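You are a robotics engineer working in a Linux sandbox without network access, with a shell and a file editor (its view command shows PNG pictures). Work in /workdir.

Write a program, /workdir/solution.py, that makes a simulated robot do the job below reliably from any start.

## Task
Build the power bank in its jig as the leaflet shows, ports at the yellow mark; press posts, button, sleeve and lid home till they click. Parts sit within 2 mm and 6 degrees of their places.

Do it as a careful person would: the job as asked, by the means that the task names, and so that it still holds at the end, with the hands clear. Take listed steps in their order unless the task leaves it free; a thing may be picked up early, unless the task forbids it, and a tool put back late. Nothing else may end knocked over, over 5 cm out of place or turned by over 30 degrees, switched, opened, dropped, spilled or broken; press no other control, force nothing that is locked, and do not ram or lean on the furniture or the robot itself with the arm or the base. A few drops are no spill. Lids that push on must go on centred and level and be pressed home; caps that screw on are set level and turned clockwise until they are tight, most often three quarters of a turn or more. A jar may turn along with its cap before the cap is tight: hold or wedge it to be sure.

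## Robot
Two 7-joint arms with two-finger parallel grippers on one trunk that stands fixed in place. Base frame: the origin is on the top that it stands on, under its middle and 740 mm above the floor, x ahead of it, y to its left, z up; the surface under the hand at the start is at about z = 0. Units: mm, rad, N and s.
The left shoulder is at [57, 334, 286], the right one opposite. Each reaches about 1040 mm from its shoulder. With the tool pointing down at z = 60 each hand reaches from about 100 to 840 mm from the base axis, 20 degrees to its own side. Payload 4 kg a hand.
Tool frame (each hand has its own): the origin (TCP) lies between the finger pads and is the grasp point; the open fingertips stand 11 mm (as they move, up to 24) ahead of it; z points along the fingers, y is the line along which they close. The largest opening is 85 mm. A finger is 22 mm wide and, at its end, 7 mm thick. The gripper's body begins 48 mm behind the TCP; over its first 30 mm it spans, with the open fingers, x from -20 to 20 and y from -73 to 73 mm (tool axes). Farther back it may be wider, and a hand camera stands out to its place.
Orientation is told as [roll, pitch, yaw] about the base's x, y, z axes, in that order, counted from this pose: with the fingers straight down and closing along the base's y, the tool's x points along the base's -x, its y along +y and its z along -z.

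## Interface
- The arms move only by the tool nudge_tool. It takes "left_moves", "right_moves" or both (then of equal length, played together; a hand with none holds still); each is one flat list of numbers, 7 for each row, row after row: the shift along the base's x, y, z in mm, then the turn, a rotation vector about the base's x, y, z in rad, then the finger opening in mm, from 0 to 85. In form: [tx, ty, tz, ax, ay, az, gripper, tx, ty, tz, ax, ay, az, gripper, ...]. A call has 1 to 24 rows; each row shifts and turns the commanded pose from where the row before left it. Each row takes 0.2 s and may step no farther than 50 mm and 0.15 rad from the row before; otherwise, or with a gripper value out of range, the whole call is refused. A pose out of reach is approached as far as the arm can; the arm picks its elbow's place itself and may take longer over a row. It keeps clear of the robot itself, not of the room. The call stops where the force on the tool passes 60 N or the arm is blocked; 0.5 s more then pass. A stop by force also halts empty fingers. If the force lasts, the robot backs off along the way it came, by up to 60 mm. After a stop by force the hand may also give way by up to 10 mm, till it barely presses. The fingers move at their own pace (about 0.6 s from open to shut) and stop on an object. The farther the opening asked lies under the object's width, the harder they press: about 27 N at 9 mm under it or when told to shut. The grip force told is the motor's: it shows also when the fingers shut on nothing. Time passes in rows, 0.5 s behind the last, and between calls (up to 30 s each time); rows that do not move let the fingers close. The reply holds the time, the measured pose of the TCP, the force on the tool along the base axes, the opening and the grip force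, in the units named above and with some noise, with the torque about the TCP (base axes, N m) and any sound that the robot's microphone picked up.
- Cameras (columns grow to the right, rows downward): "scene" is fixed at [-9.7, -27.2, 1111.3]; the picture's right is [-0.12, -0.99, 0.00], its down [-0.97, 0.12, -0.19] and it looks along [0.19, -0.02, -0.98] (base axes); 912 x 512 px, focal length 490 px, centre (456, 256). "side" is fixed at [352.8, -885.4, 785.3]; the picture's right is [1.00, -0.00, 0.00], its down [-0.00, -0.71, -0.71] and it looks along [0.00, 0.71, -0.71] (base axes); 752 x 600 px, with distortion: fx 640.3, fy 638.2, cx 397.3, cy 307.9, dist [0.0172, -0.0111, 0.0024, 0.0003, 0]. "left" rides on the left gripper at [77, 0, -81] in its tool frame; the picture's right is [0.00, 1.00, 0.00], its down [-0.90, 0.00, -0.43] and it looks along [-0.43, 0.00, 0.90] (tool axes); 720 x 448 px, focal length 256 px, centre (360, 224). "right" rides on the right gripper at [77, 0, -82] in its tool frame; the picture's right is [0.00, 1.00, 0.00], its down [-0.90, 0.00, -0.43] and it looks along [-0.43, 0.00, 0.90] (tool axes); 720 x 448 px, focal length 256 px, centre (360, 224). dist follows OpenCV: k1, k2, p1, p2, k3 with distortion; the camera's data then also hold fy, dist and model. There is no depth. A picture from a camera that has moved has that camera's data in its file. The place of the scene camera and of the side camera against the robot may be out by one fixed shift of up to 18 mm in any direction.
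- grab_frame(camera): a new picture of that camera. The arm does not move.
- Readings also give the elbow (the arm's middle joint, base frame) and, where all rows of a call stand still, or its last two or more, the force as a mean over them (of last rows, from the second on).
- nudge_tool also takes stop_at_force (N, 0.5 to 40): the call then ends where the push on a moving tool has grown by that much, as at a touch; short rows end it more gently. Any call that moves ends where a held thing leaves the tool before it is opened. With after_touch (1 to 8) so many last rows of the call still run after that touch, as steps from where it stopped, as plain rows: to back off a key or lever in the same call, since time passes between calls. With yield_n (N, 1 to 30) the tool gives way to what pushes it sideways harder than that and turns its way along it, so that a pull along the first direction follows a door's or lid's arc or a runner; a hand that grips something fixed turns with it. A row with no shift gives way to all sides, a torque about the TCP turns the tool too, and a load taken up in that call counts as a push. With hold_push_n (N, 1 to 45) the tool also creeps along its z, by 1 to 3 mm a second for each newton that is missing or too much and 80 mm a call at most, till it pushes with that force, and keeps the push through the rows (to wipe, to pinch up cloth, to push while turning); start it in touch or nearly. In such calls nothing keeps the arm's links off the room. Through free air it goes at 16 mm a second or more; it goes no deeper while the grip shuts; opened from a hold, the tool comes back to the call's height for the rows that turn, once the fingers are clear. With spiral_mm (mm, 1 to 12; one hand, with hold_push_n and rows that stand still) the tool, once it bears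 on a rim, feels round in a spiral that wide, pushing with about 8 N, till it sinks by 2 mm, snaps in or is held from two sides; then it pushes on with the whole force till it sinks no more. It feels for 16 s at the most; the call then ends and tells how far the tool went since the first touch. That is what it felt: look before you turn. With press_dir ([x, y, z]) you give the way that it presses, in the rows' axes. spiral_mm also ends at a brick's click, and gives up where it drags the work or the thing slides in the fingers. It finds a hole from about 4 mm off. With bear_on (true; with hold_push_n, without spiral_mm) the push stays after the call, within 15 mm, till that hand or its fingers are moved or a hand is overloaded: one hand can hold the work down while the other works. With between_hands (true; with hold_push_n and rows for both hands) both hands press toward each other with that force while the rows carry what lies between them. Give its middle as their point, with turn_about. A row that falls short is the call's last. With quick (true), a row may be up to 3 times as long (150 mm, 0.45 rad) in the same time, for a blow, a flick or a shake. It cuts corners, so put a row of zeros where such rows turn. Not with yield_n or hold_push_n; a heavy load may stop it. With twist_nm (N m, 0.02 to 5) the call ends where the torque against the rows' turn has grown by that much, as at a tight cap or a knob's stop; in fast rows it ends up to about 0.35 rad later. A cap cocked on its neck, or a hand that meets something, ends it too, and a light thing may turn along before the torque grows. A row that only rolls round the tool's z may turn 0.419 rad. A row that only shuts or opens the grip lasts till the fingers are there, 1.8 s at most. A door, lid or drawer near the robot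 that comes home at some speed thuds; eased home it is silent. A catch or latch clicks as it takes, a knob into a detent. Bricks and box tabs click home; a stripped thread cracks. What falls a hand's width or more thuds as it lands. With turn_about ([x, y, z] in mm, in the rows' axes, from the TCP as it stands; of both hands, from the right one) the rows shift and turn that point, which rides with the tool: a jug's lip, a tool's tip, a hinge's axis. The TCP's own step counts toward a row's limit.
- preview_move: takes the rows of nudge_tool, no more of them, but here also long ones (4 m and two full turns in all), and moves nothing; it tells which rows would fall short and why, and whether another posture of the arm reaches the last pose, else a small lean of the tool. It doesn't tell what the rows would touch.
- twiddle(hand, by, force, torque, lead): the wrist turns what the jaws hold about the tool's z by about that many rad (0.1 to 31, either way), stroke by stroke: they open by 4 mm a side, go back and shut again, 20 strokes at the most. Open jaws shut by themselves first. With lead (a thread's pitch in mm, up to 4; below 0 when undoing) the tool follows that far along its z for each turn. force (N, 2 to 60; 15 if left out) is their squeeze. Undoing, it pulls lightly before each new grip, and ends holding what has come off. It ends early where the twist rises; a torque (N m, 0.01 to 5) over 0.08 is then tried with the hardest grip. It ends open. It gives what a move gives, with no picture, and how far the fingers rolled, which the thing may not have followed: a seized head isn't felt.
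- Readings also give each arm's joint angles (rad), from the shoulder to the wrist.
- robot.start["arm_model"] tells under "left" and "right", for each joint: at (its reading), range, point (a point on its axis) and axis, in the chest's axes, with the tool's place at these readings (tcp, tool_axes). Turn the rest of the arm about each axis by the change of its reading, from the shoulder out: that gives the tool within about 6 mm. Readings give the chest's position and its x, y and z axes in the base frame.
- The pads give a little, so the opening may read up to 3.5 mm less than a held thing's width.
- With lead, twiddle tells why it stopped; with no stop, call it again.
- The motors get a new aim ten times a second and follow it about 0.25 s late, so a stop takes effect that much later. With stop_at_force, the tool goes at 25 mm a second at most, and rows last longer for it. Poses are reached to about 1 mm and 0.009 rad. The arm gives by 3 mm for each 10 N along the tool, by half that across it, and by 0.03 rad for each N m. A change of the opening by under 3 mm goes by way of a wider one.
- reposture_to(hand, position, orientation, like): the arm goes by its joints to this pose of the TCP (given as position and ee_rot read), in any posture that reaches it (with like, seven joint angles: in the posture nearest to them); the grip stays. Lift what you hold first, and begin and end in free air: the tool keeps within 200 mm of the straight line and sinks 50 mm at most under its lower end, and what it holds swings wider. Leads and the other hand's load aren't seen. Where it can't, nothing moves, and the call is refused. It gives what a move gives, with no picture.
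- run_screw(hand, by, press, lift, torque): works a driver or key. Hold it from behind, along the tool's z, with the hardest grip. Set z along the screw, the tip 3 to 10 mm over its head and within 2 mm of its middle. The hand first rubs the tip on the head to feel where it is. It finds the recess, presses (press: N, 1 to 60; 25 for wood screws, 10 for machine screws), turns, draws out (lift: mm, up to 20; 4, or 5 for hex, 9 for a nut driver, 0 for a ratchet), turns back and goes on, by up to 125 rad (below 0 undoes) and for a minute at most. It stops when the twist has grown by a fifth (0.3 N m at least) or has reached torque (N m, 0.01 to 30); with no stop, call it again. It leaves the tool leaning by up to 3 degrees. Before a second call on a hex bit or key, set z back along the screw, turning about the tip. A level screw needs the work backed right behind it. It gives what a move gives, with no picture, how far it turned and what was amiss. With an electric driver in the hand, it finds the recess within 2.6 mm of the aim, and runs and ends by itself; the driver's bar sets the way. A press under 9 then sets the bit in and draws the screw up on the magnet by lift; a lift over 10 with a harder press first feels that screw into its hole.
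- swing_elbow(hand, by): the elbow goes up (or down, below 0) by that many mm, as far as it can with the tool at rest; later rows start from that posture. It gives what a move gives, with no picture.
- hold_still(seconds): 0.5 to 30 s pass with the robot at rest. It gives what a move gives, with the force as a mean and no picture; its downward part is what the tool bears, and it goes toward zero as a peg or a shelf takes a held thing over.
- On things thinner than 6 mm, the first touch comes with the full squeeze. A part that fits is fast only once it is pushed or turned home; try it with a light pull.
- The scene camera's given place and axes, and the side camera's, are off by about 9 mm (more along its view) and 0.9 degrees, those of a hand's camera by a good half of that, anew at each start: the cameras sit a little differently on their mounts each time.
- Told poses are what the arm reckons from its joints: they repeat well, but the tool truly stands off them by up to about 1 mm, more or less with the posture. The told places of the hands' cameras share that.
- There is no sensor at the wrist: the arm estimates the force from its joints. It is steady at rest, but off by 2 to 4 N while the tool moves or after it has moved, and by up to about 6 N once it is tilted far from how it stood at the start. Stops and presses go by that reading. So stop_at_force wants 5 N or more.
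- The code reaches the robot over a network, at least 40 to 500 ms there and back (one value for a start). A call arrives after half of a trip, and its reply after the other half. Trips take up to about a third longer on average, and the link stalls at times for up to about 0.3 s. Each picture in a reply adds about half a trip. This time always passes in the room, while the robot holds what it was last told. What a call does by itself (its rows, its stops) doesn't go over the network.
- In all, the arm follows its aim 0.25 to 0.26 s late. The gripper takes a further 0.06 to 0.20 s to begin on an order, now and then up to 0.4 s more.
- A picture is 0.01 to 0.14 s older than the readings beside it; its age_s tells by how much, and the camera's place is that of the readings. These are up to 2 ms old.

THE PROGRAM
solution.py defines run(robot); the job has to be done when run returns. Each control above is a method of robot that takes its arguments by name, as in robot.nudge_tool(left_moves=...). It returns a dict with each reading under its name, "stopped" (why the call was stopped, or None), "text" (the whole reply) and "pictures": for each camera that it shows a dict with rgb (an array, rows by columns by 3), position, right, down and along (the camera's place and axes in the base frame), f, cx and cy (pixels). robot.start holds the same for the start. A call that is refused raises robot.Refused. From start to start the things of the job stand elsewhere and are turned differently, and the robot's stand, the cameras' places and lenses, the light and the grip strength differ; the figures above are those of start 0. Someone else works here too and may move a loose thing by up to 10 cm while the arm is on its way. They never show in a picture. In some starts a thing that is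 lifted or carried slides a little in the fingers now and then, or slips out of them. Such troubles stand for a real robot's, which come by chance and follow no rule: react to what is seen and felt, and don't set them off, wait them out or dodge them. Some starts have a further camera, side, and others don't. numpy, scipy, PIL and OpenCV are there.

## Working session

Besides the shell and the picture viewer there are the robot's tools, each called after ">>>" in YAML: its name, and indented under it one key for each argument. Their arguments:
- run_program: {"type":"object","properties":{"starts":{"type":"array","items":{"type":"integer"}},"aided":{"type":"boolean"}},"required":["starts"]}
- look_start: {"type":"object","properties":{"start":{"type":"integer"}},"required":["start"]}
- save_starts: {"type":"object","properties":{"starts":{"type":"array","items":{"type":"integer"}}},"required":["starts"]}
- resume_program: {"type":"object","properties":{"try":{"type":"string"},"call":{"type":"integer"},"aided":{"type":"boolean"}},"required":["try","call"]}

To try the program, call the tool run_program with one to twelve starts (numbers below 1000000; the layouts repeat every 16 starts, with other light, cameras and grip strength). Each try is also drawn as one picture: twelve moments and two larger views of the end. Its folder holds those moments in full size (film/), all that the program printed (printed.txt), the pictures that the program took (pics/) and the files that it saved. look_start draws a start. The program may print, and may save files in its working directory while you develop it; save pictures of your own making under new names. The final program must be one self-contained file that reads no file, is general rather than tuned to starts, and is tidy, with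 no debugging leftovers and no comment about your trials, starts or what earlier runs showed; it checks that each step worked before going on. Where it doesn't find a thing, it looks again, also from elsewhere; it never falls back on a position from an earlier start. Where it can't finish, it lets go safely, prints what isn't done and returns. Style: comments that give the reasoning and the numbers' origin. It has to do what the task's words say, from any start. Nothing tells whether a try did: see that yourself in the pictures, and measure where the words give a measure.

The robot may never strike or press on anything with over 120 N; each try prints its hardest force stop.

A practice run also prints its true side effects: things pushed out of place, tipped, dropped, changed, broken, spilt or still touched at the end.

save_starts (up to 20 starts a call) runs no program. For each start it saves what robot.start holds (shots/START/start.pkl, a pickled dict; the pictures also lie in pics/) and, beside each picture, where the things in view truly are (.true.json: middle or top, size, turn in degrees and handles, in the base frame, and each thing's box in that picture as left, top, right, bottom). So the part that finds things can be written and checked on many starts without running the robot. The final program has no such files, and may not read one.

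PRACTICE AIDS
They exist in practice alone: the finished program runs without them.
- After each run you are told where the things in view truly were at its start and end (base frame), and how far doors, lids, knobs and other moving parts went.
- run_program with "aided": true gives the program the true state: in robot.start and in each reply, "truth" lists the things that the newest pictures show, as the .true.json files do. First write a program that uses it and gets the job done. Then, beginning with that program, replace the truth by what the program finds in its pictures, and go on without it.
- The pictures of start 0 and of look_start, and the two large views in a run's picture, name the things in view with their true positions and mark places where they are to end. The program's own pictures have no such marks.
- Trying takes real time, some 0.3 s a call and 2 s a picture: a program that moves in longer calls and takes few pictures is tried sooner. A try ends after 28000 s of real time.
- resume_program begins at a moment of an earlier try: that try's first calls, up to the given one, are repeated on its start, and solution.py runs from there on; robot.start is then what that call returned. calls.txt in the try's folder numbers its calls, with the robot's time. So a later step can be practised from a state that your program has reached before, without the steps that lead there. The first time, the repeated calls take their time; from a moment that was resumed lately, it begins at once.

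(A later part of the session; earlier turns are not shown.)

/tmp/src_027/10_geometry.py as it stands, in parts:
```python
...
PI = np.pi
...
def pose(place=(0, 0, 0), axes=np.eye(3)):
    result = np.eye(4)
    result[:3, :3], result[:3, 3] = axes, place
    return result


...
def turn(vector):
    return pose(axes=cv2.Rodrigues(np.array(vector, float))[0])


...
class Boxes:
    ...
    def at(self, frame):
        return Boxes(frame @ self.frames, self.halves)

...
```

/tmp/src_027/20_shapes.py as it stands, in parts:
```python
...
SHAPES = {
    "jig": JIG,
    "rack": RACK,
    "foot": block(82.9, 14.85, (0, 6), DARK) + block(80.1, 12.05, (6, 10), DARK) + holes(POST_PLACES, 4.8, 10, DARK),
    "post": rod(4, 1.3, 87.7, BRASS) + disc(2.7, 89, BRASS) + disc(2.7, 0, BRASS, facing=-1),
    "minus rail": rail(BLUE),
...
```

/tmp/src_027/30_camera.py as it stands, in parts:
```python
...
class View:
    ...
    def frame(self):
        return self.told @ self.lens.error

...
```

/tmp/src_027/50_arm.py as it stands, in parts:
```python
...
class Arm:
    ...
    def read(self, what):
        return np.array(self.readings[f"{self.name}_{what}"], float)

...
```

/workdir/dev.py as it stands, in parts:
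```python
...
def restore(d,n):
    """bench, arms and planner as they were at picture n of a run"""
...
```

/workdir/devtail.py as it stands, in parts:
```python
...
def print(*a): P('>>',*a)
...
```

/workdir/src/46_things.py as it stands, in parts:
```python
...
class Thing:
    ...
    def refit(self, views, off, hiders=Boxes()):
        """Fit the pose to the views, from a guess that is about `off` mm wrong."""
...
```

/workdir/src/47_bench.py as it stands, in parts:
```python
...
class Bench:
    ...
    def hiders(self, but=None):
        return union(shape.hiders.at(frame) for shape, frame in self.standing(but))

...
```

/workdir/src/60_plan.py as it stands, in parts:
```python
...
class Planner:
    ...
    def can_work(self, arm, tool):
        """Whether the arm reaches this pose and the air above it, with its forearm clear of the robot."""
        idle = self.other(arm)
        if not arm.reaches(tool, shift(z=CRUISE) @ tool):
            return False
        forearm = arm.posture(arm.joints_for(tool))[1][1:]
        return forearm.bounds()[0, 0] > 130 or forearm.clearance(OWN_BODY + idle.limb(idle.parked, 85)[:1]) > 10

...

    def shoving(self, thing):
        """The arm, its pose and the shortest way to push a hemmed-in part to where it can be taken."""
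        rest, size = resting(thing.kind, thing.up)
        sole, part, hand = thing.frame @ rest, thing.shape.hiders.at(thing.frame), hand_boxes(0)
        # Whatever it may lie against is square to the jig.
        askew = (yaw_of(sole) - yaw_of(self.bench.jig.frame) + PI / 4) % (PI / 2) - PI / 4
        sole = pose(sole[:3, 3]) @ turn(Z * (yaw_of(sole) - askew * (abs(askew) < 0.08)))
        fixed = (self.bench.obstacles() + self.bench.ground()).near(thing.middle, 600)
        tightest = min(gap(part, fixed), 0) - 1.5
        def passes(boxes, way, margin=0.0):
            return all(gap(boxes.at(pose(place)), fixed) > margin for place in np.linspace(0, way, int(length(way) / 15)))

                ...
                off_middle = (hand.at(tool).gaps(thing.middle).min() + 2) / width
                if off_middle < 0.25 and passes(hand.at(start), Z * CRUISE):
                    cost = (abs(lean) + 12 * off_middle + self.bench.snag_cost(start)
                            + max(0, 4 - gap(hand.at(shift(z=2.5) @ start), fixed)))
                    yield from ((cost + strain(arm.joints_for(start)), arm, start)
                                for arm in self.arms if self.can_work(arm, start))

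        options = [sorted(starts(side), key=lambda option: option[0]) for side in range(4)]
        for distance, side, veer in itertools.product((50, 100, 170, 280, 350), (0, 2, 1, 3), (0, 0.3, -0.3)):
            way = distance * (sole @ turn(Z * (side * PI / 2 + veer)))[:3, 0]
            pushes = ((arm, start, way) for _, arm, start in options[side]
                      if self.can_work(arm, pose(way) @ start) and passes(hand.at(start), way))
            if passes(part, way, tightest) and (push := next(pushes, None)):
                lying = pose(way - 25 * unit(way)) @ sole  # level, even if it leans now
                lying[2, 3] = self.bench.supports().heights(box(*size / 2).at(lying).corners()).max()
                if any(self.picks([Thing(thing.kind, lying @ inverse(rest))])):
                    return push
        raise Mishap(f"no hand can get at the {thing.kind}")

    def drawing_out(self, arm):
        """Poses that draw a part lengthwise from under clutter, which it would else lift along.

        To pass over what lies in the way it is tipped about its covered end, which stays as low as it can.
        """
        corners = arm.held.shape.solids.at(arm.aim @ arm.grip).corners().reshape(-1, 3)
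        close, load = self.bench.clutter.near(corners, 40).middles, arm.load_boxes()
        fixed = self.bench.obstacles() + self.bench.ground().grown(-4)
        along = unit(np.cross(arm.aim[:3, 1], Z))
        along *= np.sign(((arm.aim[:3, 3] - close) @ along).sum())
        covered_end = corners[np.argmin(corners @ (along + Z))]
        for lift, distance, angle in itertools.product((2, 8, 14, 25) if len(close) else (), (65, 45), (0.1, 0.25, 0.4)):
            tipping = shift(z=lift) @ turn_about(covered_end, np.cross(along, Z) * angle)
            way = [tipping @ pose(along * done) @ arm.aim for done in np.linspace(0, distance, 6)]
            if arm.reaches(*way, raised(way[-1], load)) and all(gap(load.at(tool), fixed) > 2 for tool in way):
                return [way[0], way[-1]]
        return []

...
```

View /tmp/a.png

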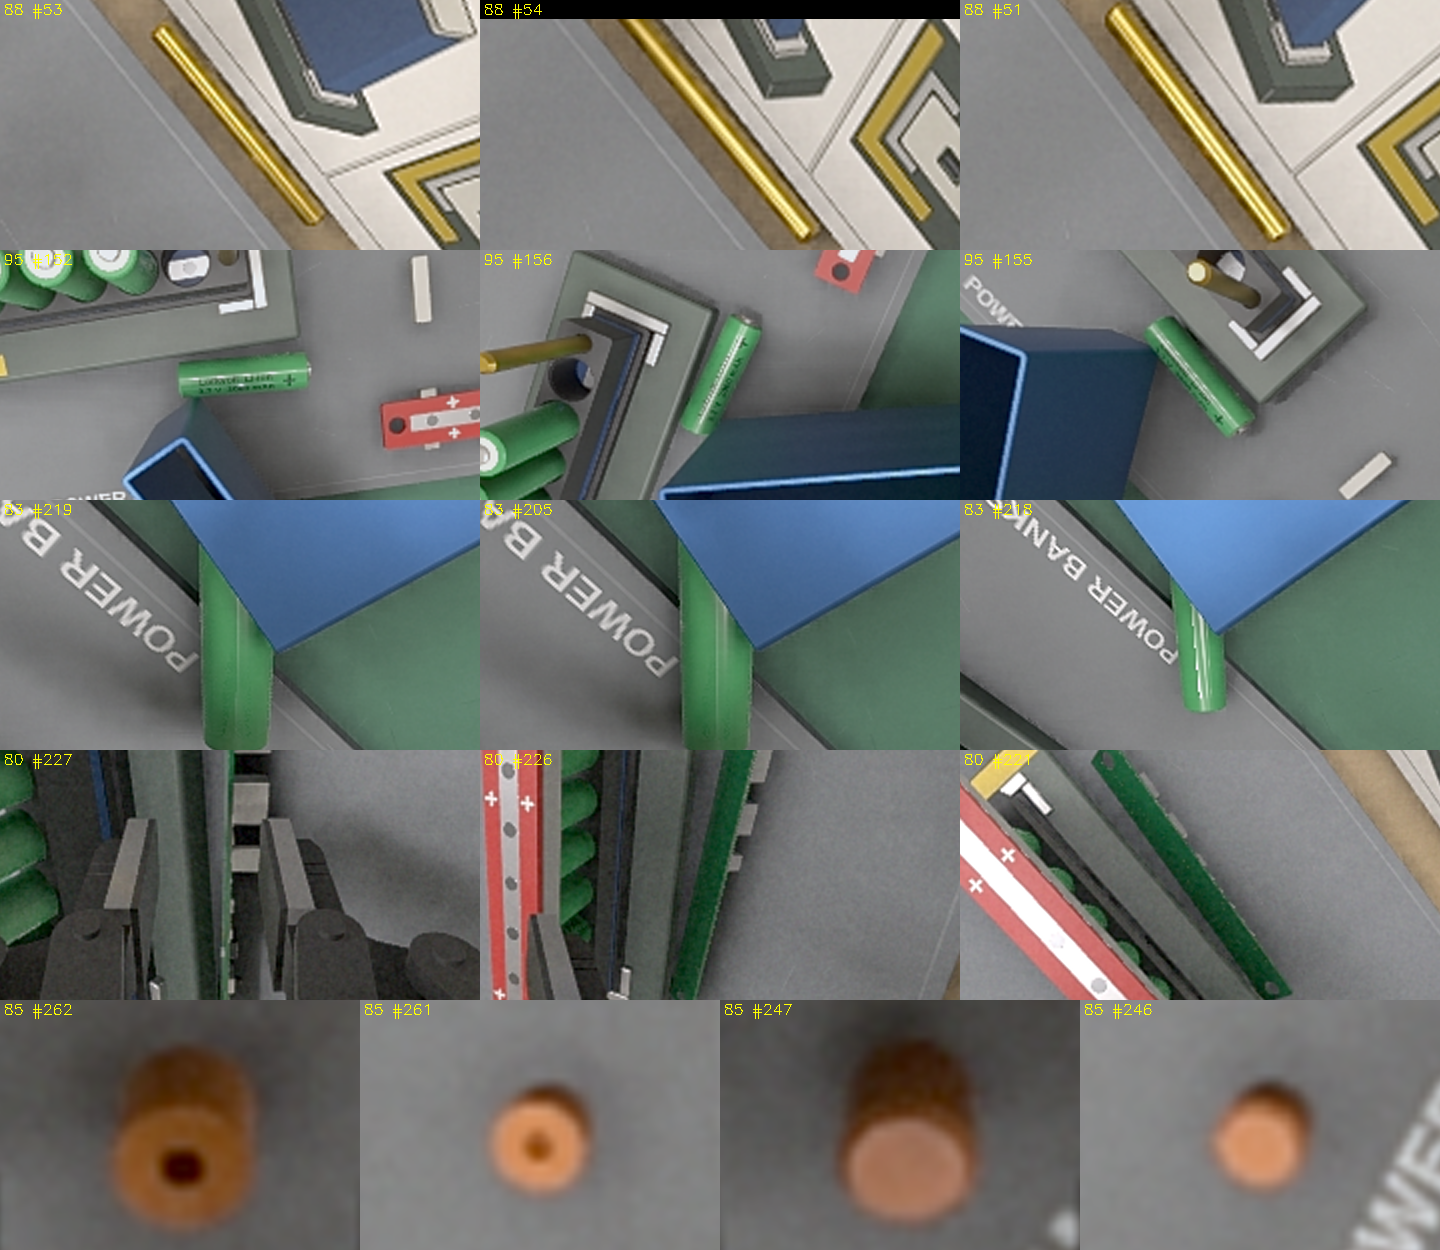

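```bash
cd /workdir; cat t19.py; cat > t23.py <<'E'
from dev import *
import inspect
src=open('src/60_plan.py').read(); a=src.index('    def shoving'); b=src.index('    def drawing_out'); f=inspect.cleandoc('\n'+src[a:b])
f=f.replace("    for distance, side, veer in","    print([len(o) for o in options],tightest)\n    for distance, side, veer in").replace("        if passes(part, way, tightest) and","        if options[side] and passes(part, way, tightest): print(distance,side,veer,way.astype(int),sum(self.can_work(arm, pose(way) @ start) for _,arm,start in options[side]),sum(passes(hand.at(start), way) for _,arm,start in options[side]))\n        if passes(part, way, tightest) and")
exec(f)
for d,n,kind,p in (('029_start88',51,'post',(538,-49,4)),('029_start86',95,'post',(538,128,4)),('029_start95',153,'cell',(328,-74,17))):
    V,B,A,PL,st=restore(d,n); B.loose=[t for t in B.loose if t.kind!=kind]
    for a in A: a.held=None
    t=Thing(kind,pose(p)@turn(X*PI/2)@pose(-SHAPES[kind].middle)).refit(V[n:n+4],2,B.hiders()); print(d,t.middle,t.frame[:3,2],B.jig.frame[:3,3])
    try: print(shoving(PL,t)[2])
    except Mishap as m: print(m)
E
python t23.py
```

```text
from dev import *
# parts flush along walls: is there a grasp or a shove?
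for d,n,kinds in (('020_start60',150,['button']),('020_start52',40,['post']),('020_start58',45,['post'])):
  V,B,A,PL,st=restore(d,n); J=B.jig.frame; print(d,J[:2,3],st.kind)
  for a in A: a.held=None
  B.loose=[]
  for kind in kinds:
    r={'post':4,'cell':9,'button':5}[kind]; out=[]
    for name,(x,y,z),yaw in (('gutter',(20,166.3-r,-22),0),('gutter2',(-100,145+r,-22),0),('jigfar',(10,37+r,-14),0),('jignear',(10,-37-r,-14),0),('jigend',(103+r,0,-14),PI/2),('matnear',(50,-125-r,-22),0),('rack',(336-r,0,-14),PI/2),('plate',(0,-15-r,0),0),('matend',(-380-r,0,-22),PI/2)):
        th=Thing(kind,J@shift(x,y,z+r)@turn(Z*yaw)@turn(Y*PI/2)@pose(-SHAPES[kind].middle)); t0=time.time()
        ps=list(PL.picks([th]))
        if ps: p=min(ps,key=lambda p:p.cost); out.append('%s w%d c%d'%(name,p.grasp.width,p.cost)); continue
        try: s=PL.shoving(th); out.append('%s SHOVE%d (%ds)'%(name,length(s[2]),time.time()-t0))
        except Mishap: out.append('%s NONE (%ds)'%(name,time.time()-t0))
    print(' ',kind,'; '.join(out))
029_start88 [537.68 -48.03   4.1 ] [ 0.01 -1.   -0.  ] [380.02   0.83  22.01]
[14, 0, 0, 0] -1.5
50 0 0 [  0 -49   0] 14 14
100 0 0 [  0 -99   0] 14 4
170 0 0 [   0 -169    0] 14 0
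280 0 0 [   0 -279    0] 9 0
350 0 0 [   0 -349    0] 4 0
no hand can get at the post
029_start86 [537.66 127.22   4.36] [-0.04 -1.    0.  ] [380.35   0.03  22.  ]
[19, 0, 15, 0] -1.5
50 0 0 [  0 -49   0] 19 19
50 2 0 [ 0 49  0] 15 15
100 0 0 [  0 -99   0] 19 17
100 2 0 [ 0 99  0] 15 15
170 0 0 [   0 -169    0] 16 17
170 2 0 [  0 169   0] 15 0
280 0 0 [   0 -279    0] 14 17
280 2 0 [  0 279   0] 4 0
350 0 0 [   0 -349    0] 14 17
[   0.42 -350.      0.  ]
029_start95 [327.87 -75.9   17.59] [-0.07 -1.   -0.  ] [378.84  -1.86  22.01]
[0, 125, 363, 0] -1.5
no hand can get at the cell
```

```bash
cd /workdir && ls && wc -l src/*.py && cat src/10_geometry.py src/20_shapes.py
```

```text
__pycache__
ba.py
base0.py
both.sh
cal0.pkl
crops.py
dev.py
devhead.py
devtail.py
drops.py
drops2.py
dump.py
e1.py
ed.py
ex_asm.py
ex_core.py
ex_fine.py
ex_show.py
kin.py
lay.py
lg.sh
mk.sh
mkholds.py
mkres.py
mont.py
orth.py
pics
plot.py
runs
shots
show.py
solution.py
src
start0
t1.py
t10.py
t11.py
t12.py
t13.py
t14.py
t15.py
t16.py
t17.py
t18.py
t19.py
t2.py
t20.py
t21.py
t22.py
t23.py
t3.py
t4.py
t5.py
t6.py
t7.py
t8.py
t9.py
tri.py
x1.py
x2.py
   159 src/10_geometry.py
   199 src/20_shapes.py
   160 src/30_camera.py
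   159 src/40_fit.py
    75 src/45_search.py
   132 src/46_things.py
   156 src/47_bench.py
   205 src/50_arm.py
    70 src/55_grasps.py
   274 src/60_plan.py
   278 src/70_work.py
   209 src/80_build.py
  2076 total
import contextlib
import copy
import itertools
from collections import Counter, namedtuple
from functools import lru_cache

import cv2
import numpy as np
from scipy import ndimage
from scipy.optimize import least_squares, linprog
from scipy.spatial import cKDTree
from scipy.spatial.transform import Rotation

# ---------------------------------------------------------------------------
# Geometry. A pose is a 4 x 4 matrix; lengths are in mm, angles in rad.
# ---------------------------------------------------------------------------

PI = np.pi
X, Y, Z = np.eye(3)


def unit(v):
    v = np.asarray(v, float)
    return v / np.maximum(np.linalg.norm(v, axis=-1, keepdims=True), 1e-9)


def length(v):
    return np.linalg.norm(v, axis=-1)


def pose(place=(0, 0, 0), axes=np.eye(3)):
    result = np.eye(4)
    result[:3, :3], result[:3, 3] = axes, place
    return result


def shift(x=0.0, y=0.0, z=0.0):
    return pose((x, y, z))


def turn(vector):
    return pose(axes=cv2.Rodrigues(np.array(vector, float))[0])


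def turn_of(frame):
    return Rotation.from_matrix(frame[:3, :3]).as_rotvec()


def turn_about(point, vector):
    return pose(point) @ turn(vector) @ pose(-np.asarray(point))


def inverse(frame):
    return pose(-frame[:3, :3].T @ frame[:3, 3], frame[:3, :3].T)


def apply(frame, points):
    return np.asarray(points, float) @ frame[:3, :3].T + frame[:3, 3]


def swing(a, b):
    """The shortest turn, as a rotation vector, that takes direction a to b."""
    normal = np.cross(a, b)
    return unit(normal) * np.arctan2(length(normal), np.dot(a, b))


def yaw_of(frame):
    return np.arctan2(frame[1, 0], frame[0, 0])


def tilt_of(frame):
    return np.arccos(np.clip(frame[2, 2], -1, 1))


CORNERS = np.array(list(itertools.product((-1.0, 1.0), repeat=3)))


class Boxes:
    """A set of oriented boxes: what hides an edge, and what a hand must miss."""

    def __init__(self, frames=(), halves=()):
        self.frames = np.reshape(frames, (-1, 4, 4))
        self.halves = np.reshape(halves, (-1, 3))

    def __add__(self, other):
        return Boxes(np.concatenate([self.frames, other.frames]),
                     np.concatenate([self.halves, other.halves]))

    def __getitem__(self, which):
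        return Boxes(self.frames[which], self.halves[which])

    @property
    def middles(self):
        return self.frames[:, :3, 3]

    def at(self, frame):
        return Boxes(frame @ self.frames, self.halves)

    def grown(self, margin):
        return Boxes(self.frames, np.maximum(self.halves + margin, 0.01))

    def corners(self):
        offsets = (CORNERS * self.halves[:, None]) @ self.frames[:, :3, :3].transpose(0, 2, 1)
        return offsets + self.frames[:, None, :3, 3]

    def bounds(self):
        corners = self.corners().reshape(-1, 3)
        return np.array([corners.min(axis=0), corners.max(axis=0)])

    def local(self, points):
        return (np.reshape(points, (1, -1, 3)) - self.frames[:, None, :3, 3]) @ self.frames[:, :3, :3]

    def gaps(self, points):
        """Signed distance of every point (columns) from every box (rows)."""
        beyond = np.abs(self.local(points)) - self.halves[:, None]
        return length(np.maximum(beyond, 0)) + np.minimum(beyond.max(axis=-1), 0)

    def heights(self, points):
        """The top of the highest of these level boxes over or under each point."""
        over = (np.abs(self.local(points)) < self.halves[:, None])[..., :2].all(axis=-1)
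        return (over * (self.frames[:, 2, 3] + self.halves[:, 2])[:, None]).max(axis=0, initial=0)

    def near(self, points, radius):
        return self[self.gaps(points).min(axis=1) < radius]

    def clearance(self, other):
        """The least gap between two sets of boxes, by separating axes; below 0 they overlap."""
        mine, theirs = np.broadcast_arrays(self.frames[:, None], other.frames[None])
        a, b = mine[..., :3, :3].swapaxes(-1, -2), theirs[..., :3, :3].swapaxes(-1, -2)
        crossed = np.cross(a[:, :, :, None], b[:, :, None]).reshape(*a.shape[:2], 9, 3) + 1e-6 * X
        axes = np.concatenate([a, b, unit(crossed)], axis=2)
        apart = np.abs(axes @ (mine - theirs)[..., :3, 3:])
        reach = (np.abs(axes @ mine[..., :3, :3]) @ self.halves[:, None, :, None]
                 + np.abs(axes @ theirs[..., :3, :3]) @ other.halves[None, :, :, None])
        return (apart - reach).max(axis=2).min(initial=1e3)

    def hide(self, eye, points):
        """Which points have a box between them and the eye (slab test)."""
        start = self.local(eye)
        ray = self.local(points) - start
        ray[np.abs(ray) < 1e-9] = 1e-9
        a, b = (-self.halves[:, None] - start) / ray, (self.halves[:, None] - start) / ray
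        enter, leave = np.minimum(a, b).max(axis=-1), np.maximum(a, b).min(axis=-1)
        return ((enter < leave) & (enter < 1) & (leave > 0)).any(axis=0)


def extents(*spans):
    """Each extent is given as a (low, high) pair, or as a half size."""
    return np.array([np.sort(s) if np.ndim(s) else (-s, s) for s in spans], float)


def box(x, y, z):
    spans = extents(x, y, z)
    return Boxes(pose(spans.mean(axis=1)), (spans[:, 1] - spans[:, 0]) / 2)


def union(boxes):
    return sum(boxes, Boxes())

# ---------------------------------------------------------------------------
# What the things look like. The sizes were measured in close pictures; x runs
# along the bank, with the ports at -x, and z = 0 is the underside.
# ---------------------------------------------------------------------------

ANY, DARK, WHITE, YELLOW, BLUE, RED, ORANGE, GREEN, BRASS = range(9)
# A colour is a stretch from pale to full in the plane of log(red / green) and
# log(blue / green), with a tolerance, and a range of brightness (table = 105).
COLOURS = np.array([
    (0, 0, 0, 0.01, 9, -99, 999),
    (0, 0, -0.05, -0.05, 0.17, -99, 105),
    (0, 0, 0.03, -0.06, 0.15, 105, 999),
    (0.1, -0.5, 0.17, -1.1, 0.15, 110, 999),
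    (-0.1, 0.28, -0.4, 0.55, 0.15, -99, 999),
    (0.45, -0.04, 1.25, -0.12, 0.17, -99, 999),
    (0.42, -0.38, 0.7, -0.9, 0.15, -99, 999),
    (-0.2, -0.32, -0.7, -0.6, 0.15, -99, 999),
    (0.15, -0.52, 0.28, -1.2, 0.15, -99, 999)], np.float32)


class Shape:
    """Solid boxes, and points along the outlines of the faces.

    Each row of `marks` holds a point, the way out of its face, the face's
    normal, the length of outline that it stands for and the face's colour.
    The flank of a rod has no normal: there the point lies on the axis, and
    the way out is as long as the radius.
    """

    def __init__(self, marks=(), blocks=Boxes(), rods=Boxes(), grazing=0.12):
        self.marks, self.blocks, self.rods = np.reshape(marks, (-1, 11)), blocks, rods
        self.grazing = grazing  # a face that is seen at a flatter angle does not count
        self.solids = blocks + rods
        # Only what surely lies inside the shape is taken to hide an edge.
        self.hiders = (blocks + Boxes(rods.frames, rods.halves * (0.7, 0.7, 1))).grown(-0.15)

    def __add__(self, other):
        return Shape(np.concatenate([self.marks, other.marks]), self.blocks + other.blocks, self.rods + other.rods)

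    @property
    def middle(self):
        return self.solids.bounds().mean(axis=0)

    def at(self, frame):
        marks = self.marks.copy()
        marks[:, :9] = (marks[:, :9].reshape(-1, 3) @ frame[:3, :3].T).reshape(-1, 9)
        marks[:, :3] += frame[:3, 3]
        return Shape(marks, self.blocks.at(frame), self.rods.at(frame))

    def unlike(self, other):
        """The same solids with only those outlines that the other shape does not have."""
        point, out, normal = np.split(self.marks[:, :9], 3, axis=1)
        scale = np.repeat((1, 2, 2), 3)
        distance, twin = cKDTree(other.marks[:, :9] * scale).query(self.marks[:, :9] * scale)
        across = np.abs(((other.marks[twin, :3] - point) * out).sum(axis=1))
        own = (length(normal) > 0.5) & ((distance > 1.3) | (across > 0.5))
        return Shape(self.marks[own], self.blocks, self.rods, grazing=0.3)

    def outline(self, eye):
        """Points, tangents, ways out and colours of the faces turned to the eye."""
        point, out, normal, span, colour = np.split(self.marks.copy(), (3, 6, 9, 10), axis=1)
        flank = length(normal) < 0.5
        axis, radius, sight = unit(out[flank]), length(out[flank])[:, None], eye - point[flank]
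        sight -= axis * (sight * axis).sum(axis=1, keepdims=True)
        sine = np.minimum(radius / (length(sight)[:, None] + 1e-6), 1)
        normal[flank], out[flank] = unit(sight), np.cross(axis, unit(sight))
        point[flank] += radius * (out[flank] * np.sqrt(1 - sine ** 2) + normal[flank] * sine)
        facing = (unit(eye - point) * normal).sum(axis=1) > self.grazing
        tangent = np.cross(normal, out) * span
        return point[facing], tangent[facing], out[facing], colour[facing, 0].astype(int)


def marked(points, out, normal, span, colour):
    columns = [np.broadcast_to(v, points.shape) for v in (points, out, normal)]
    return Shape(np.column_stack(columns + [np.full((len(points), 2), (span, colour))]))


def stations(low, high):
    """Places about 1.2 mm apart along an edge, clear of its rounded corners."""
    inset = min(2.0, (high - low) / 4)
    return np.linspace(low + inset, high - inset, max(2, int((high - low - 2 * inset) / 1.2)))


def panel(x, y, z, colour, facing=1, out=1):
    """A level rectangle; with out = -1, a window in a face of that colour."""
    spans, result = extents(x, y), Shape()
    for axis, side in itertools.product((0, 1), (0, 1)):
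        along, across = np.eye(3)[[1 - axis, axis]]
        points = np.outer(stations(*spans[1 - axis]), along) + across * spans[axis, side] + Z * z
        result += marked(points, across * (2 * side - 1) * out, Z * facing, 1.2, colour)
    return result


def spokes(radius):
    angles = np.linspace(0, 2 * PI, int(2 * PI * radius / 0.8), endpoint=False)
    return np.outer(np.cos(angles), X) + np.outer(np.sin(angles), Y)


def disc(radius, z, colour, facing=1):
    return marked(spokes(radius) * radius + Z * z, spokes(radius), Z * facing, 1.2, colour)


def holes(places, radius, z, colour, facing=1):
    rim = marked(spokes(radius) * radius + Z * z, -spokes(radius), Z * facing, 1.2, colour)
    return sum((rim.at(shift(x)) for x in places), Shape())


def block(x, y, z, colour):
    spans, result = extents(x, y, z), Shape(blocks=box(x, y, z))
    for axis, side in itertools.product(range(3), (0, 1)):
        order = np.roll(range(3), 2 - axis)
        face = panel(*spans[order[:2]], spans[axis, side], colour, facing=2 * side - 1)
        result += face.at(pose(axes=np.eye(3)[:, order]))
    return result


def topped(x, y, z, colour=WHITE):
    """A metal box of which only the top has a steady look."""
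    return Shape(blocks=box(x, y, z)) + panel(x, y, z[1], colour)


def rod(radius, low, high, colour):
    result, around = Shape(rods=box(radius, radius, (low, high))), spokes(radius)
    for end, way in ((low, -Z), (high, Z)):
        result += marked(around * radius + Z * end, way, around, 1.2, colour)
        result += marked(np.outer(stations(low, high), Z), way * radius, 0, 1.2, colour)
    return result


def both_ends(shape):
    return shape + shape.at(turn(Z * PI))


POST_PLACES, CELL_PLACES, SWITCH_PLACE = (-73, 73), (-55, -33, -11, 11, 33, 55), 48
MAT_TOP, JIG_TOP = 8, 22

RACK = block(95, 16, (0, 14), WHITE) + holes((-75, -25, 25), 9.5, 14, WHITE) + holes((75,), 4.5, 14, WHITE)
# The jig's origin is the middle of its pocket's floor. The sides of its steel
# stops mirror the room, so only their tops count.
JIG = (panel(103.3, 37.1, -0.6, DARK) + Shape(blocks=box(103, 37, (MAT_TOP - JIG_TOP, -0.6)))
       + both_ends(topped((84.2, 89.5), 20.5, (0, 4.3)) + topped((66.5, 83), (16, 20.5), (0, 4.3))
                   + topped((66.5, 83), (-20.5, -16), (0, 4.3)))
       + panel((-103, -92), 34.2, 0, YELLOW) + panel((-92, -45), (-34.2, -24), 0, YELLOW))


def bar(height, colour):
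    """A part that is threaded on the two posts."""
    return (block(79.9, 11.95, (0, height), colour) + holes(POST_PLACES, 4.4, height, colour)
            + holes(POST_PLACES, 4.4, 0, colour, facing=-1))


def rail(colour):
    """The metal strip shows on both faces, its contact spots only on top."""
    return (bar(4.2, colour) + panel(66.2, 4.1, 4.2, colour, out=-1) + panel(66.2, 4.1, 0, colour, -1, out=-1)
            + holes(CELL_PLACES, 2.5, 4.2, ANY))


def lid_openings(z, facing):
    windows = [panel((x - w, x + w), h, z, WHITE, facing, out=-1)
               for x, w, h in ((-52, 8.3, 4.5), (-28, 8.3, 4.5), (-6, 5.5, 2.8))]
    return sum(windows, holes((SWITCH_PLACE,), 6.2, z, WHITE, facing))


SHAPES = {
    "jig": JIG,
    "rack": RACK,
    "foot": block(82.9, 14.85, (0, 6), DARK) + block(80.1, 12.05, (6, 10), DARK) + holes(POST_PLACES, 4.8, 10, DARK),
    "post": rod(4, 1.3, 87.7, BRASS) + disc(2.7, 89, BRASS) + disc(2.7, 0, BRASS, facing=-1),
    "minus rail": rail(BLUE),
    "plus rail": rail(RED),
    "deep spacer": (bar(20, DARK) + holes(CELL_PLACES, 10.4, 20, DARK) + holes(CELL_PLACES, 9.55, 19.9, DARK)
                    + holes(CELL_PLACES, 9.55, 0, DARK, -1)),
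    "cell": (rod(9, 0.6, 64.4, GREEN) + disc(8.8, 64.7, GREEN) + disc(8.8, 0.3, GREEN, facing=-1)
             + disc(6.75, 65, ANY) + disc(6.45, 0, ANY, facing=-1)
             + rod(3.4, 65, 66.8, ANY) + disc(3.4, 66.8, ANY)),
    "shallow spacer": bar(12, WHITE) + holes(CELL_PLACES, 5.3, 12, WHITE) + holes(CELL_PLACES, 10.45, 0, WHITE, -1),
    "board": (bar(1.4, GREEN) + topped((-59.3, -44.7), 3.4, (1, 12.8), ANY) + topped((-35.3, -20.7), 3.4, (1, 12.8), ANY)
              + topped((-10.5, -1.5), 1.7, (1, 12.8), ANY) + topped((44.6, 51.4), 3.4, (1, 4.5), ANY)),
    "button": rod(5, 0, 9.5, ORANGE) + disc(5.2, 9.2, ORANGE) + disc(4.3, 10, ORANGE) + disc(5, 0, ORANGE, facing=-1),
    "sleeve": (block(83, 14.9, (0, 88), BLUE) + panel(80.9, 12.8, 88, BLUE, out=-1)
               + panel(80.9, 12.8, 0, BLUE, -1, out=-1)),
    "lid": block(80.1, 12, (0, 4.5), WHITE) + block(83, 15, (4.5, 10), WHITE) + lid_openings(10, 1) + lid_openings(0, -1),
}

# The leaflet's steps. `x` is the part's place along the bank; `entry` and `seat`
# are the heights of its underside over the jig's floor where it first meets
# what is built, and where it is home.
Step = namedtuple("Step", "kind x entry seat")
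STEPS = [Step("foot", 0, 5, 0),
         *(Step("post", x, 10, 2) for x in POST_PLACES),
         Step("minus rail", 0, 91, 10),
         Step("deep spacer", 0, 91, 14),
         *(Step("cell", x, 34, 14) for x in CELL_PLACES),
         Step("shallow spacer", 0, 91, 70),
         Step("plus rail", 0, 91, 82),
         Step("board", 0, 91, 86),
         Step("button", SWITCH_PLACE, 95, 90),
         Step("sleeve", 0, 91, 6),
         Step("lid", 0, 101, 89.5)]
```

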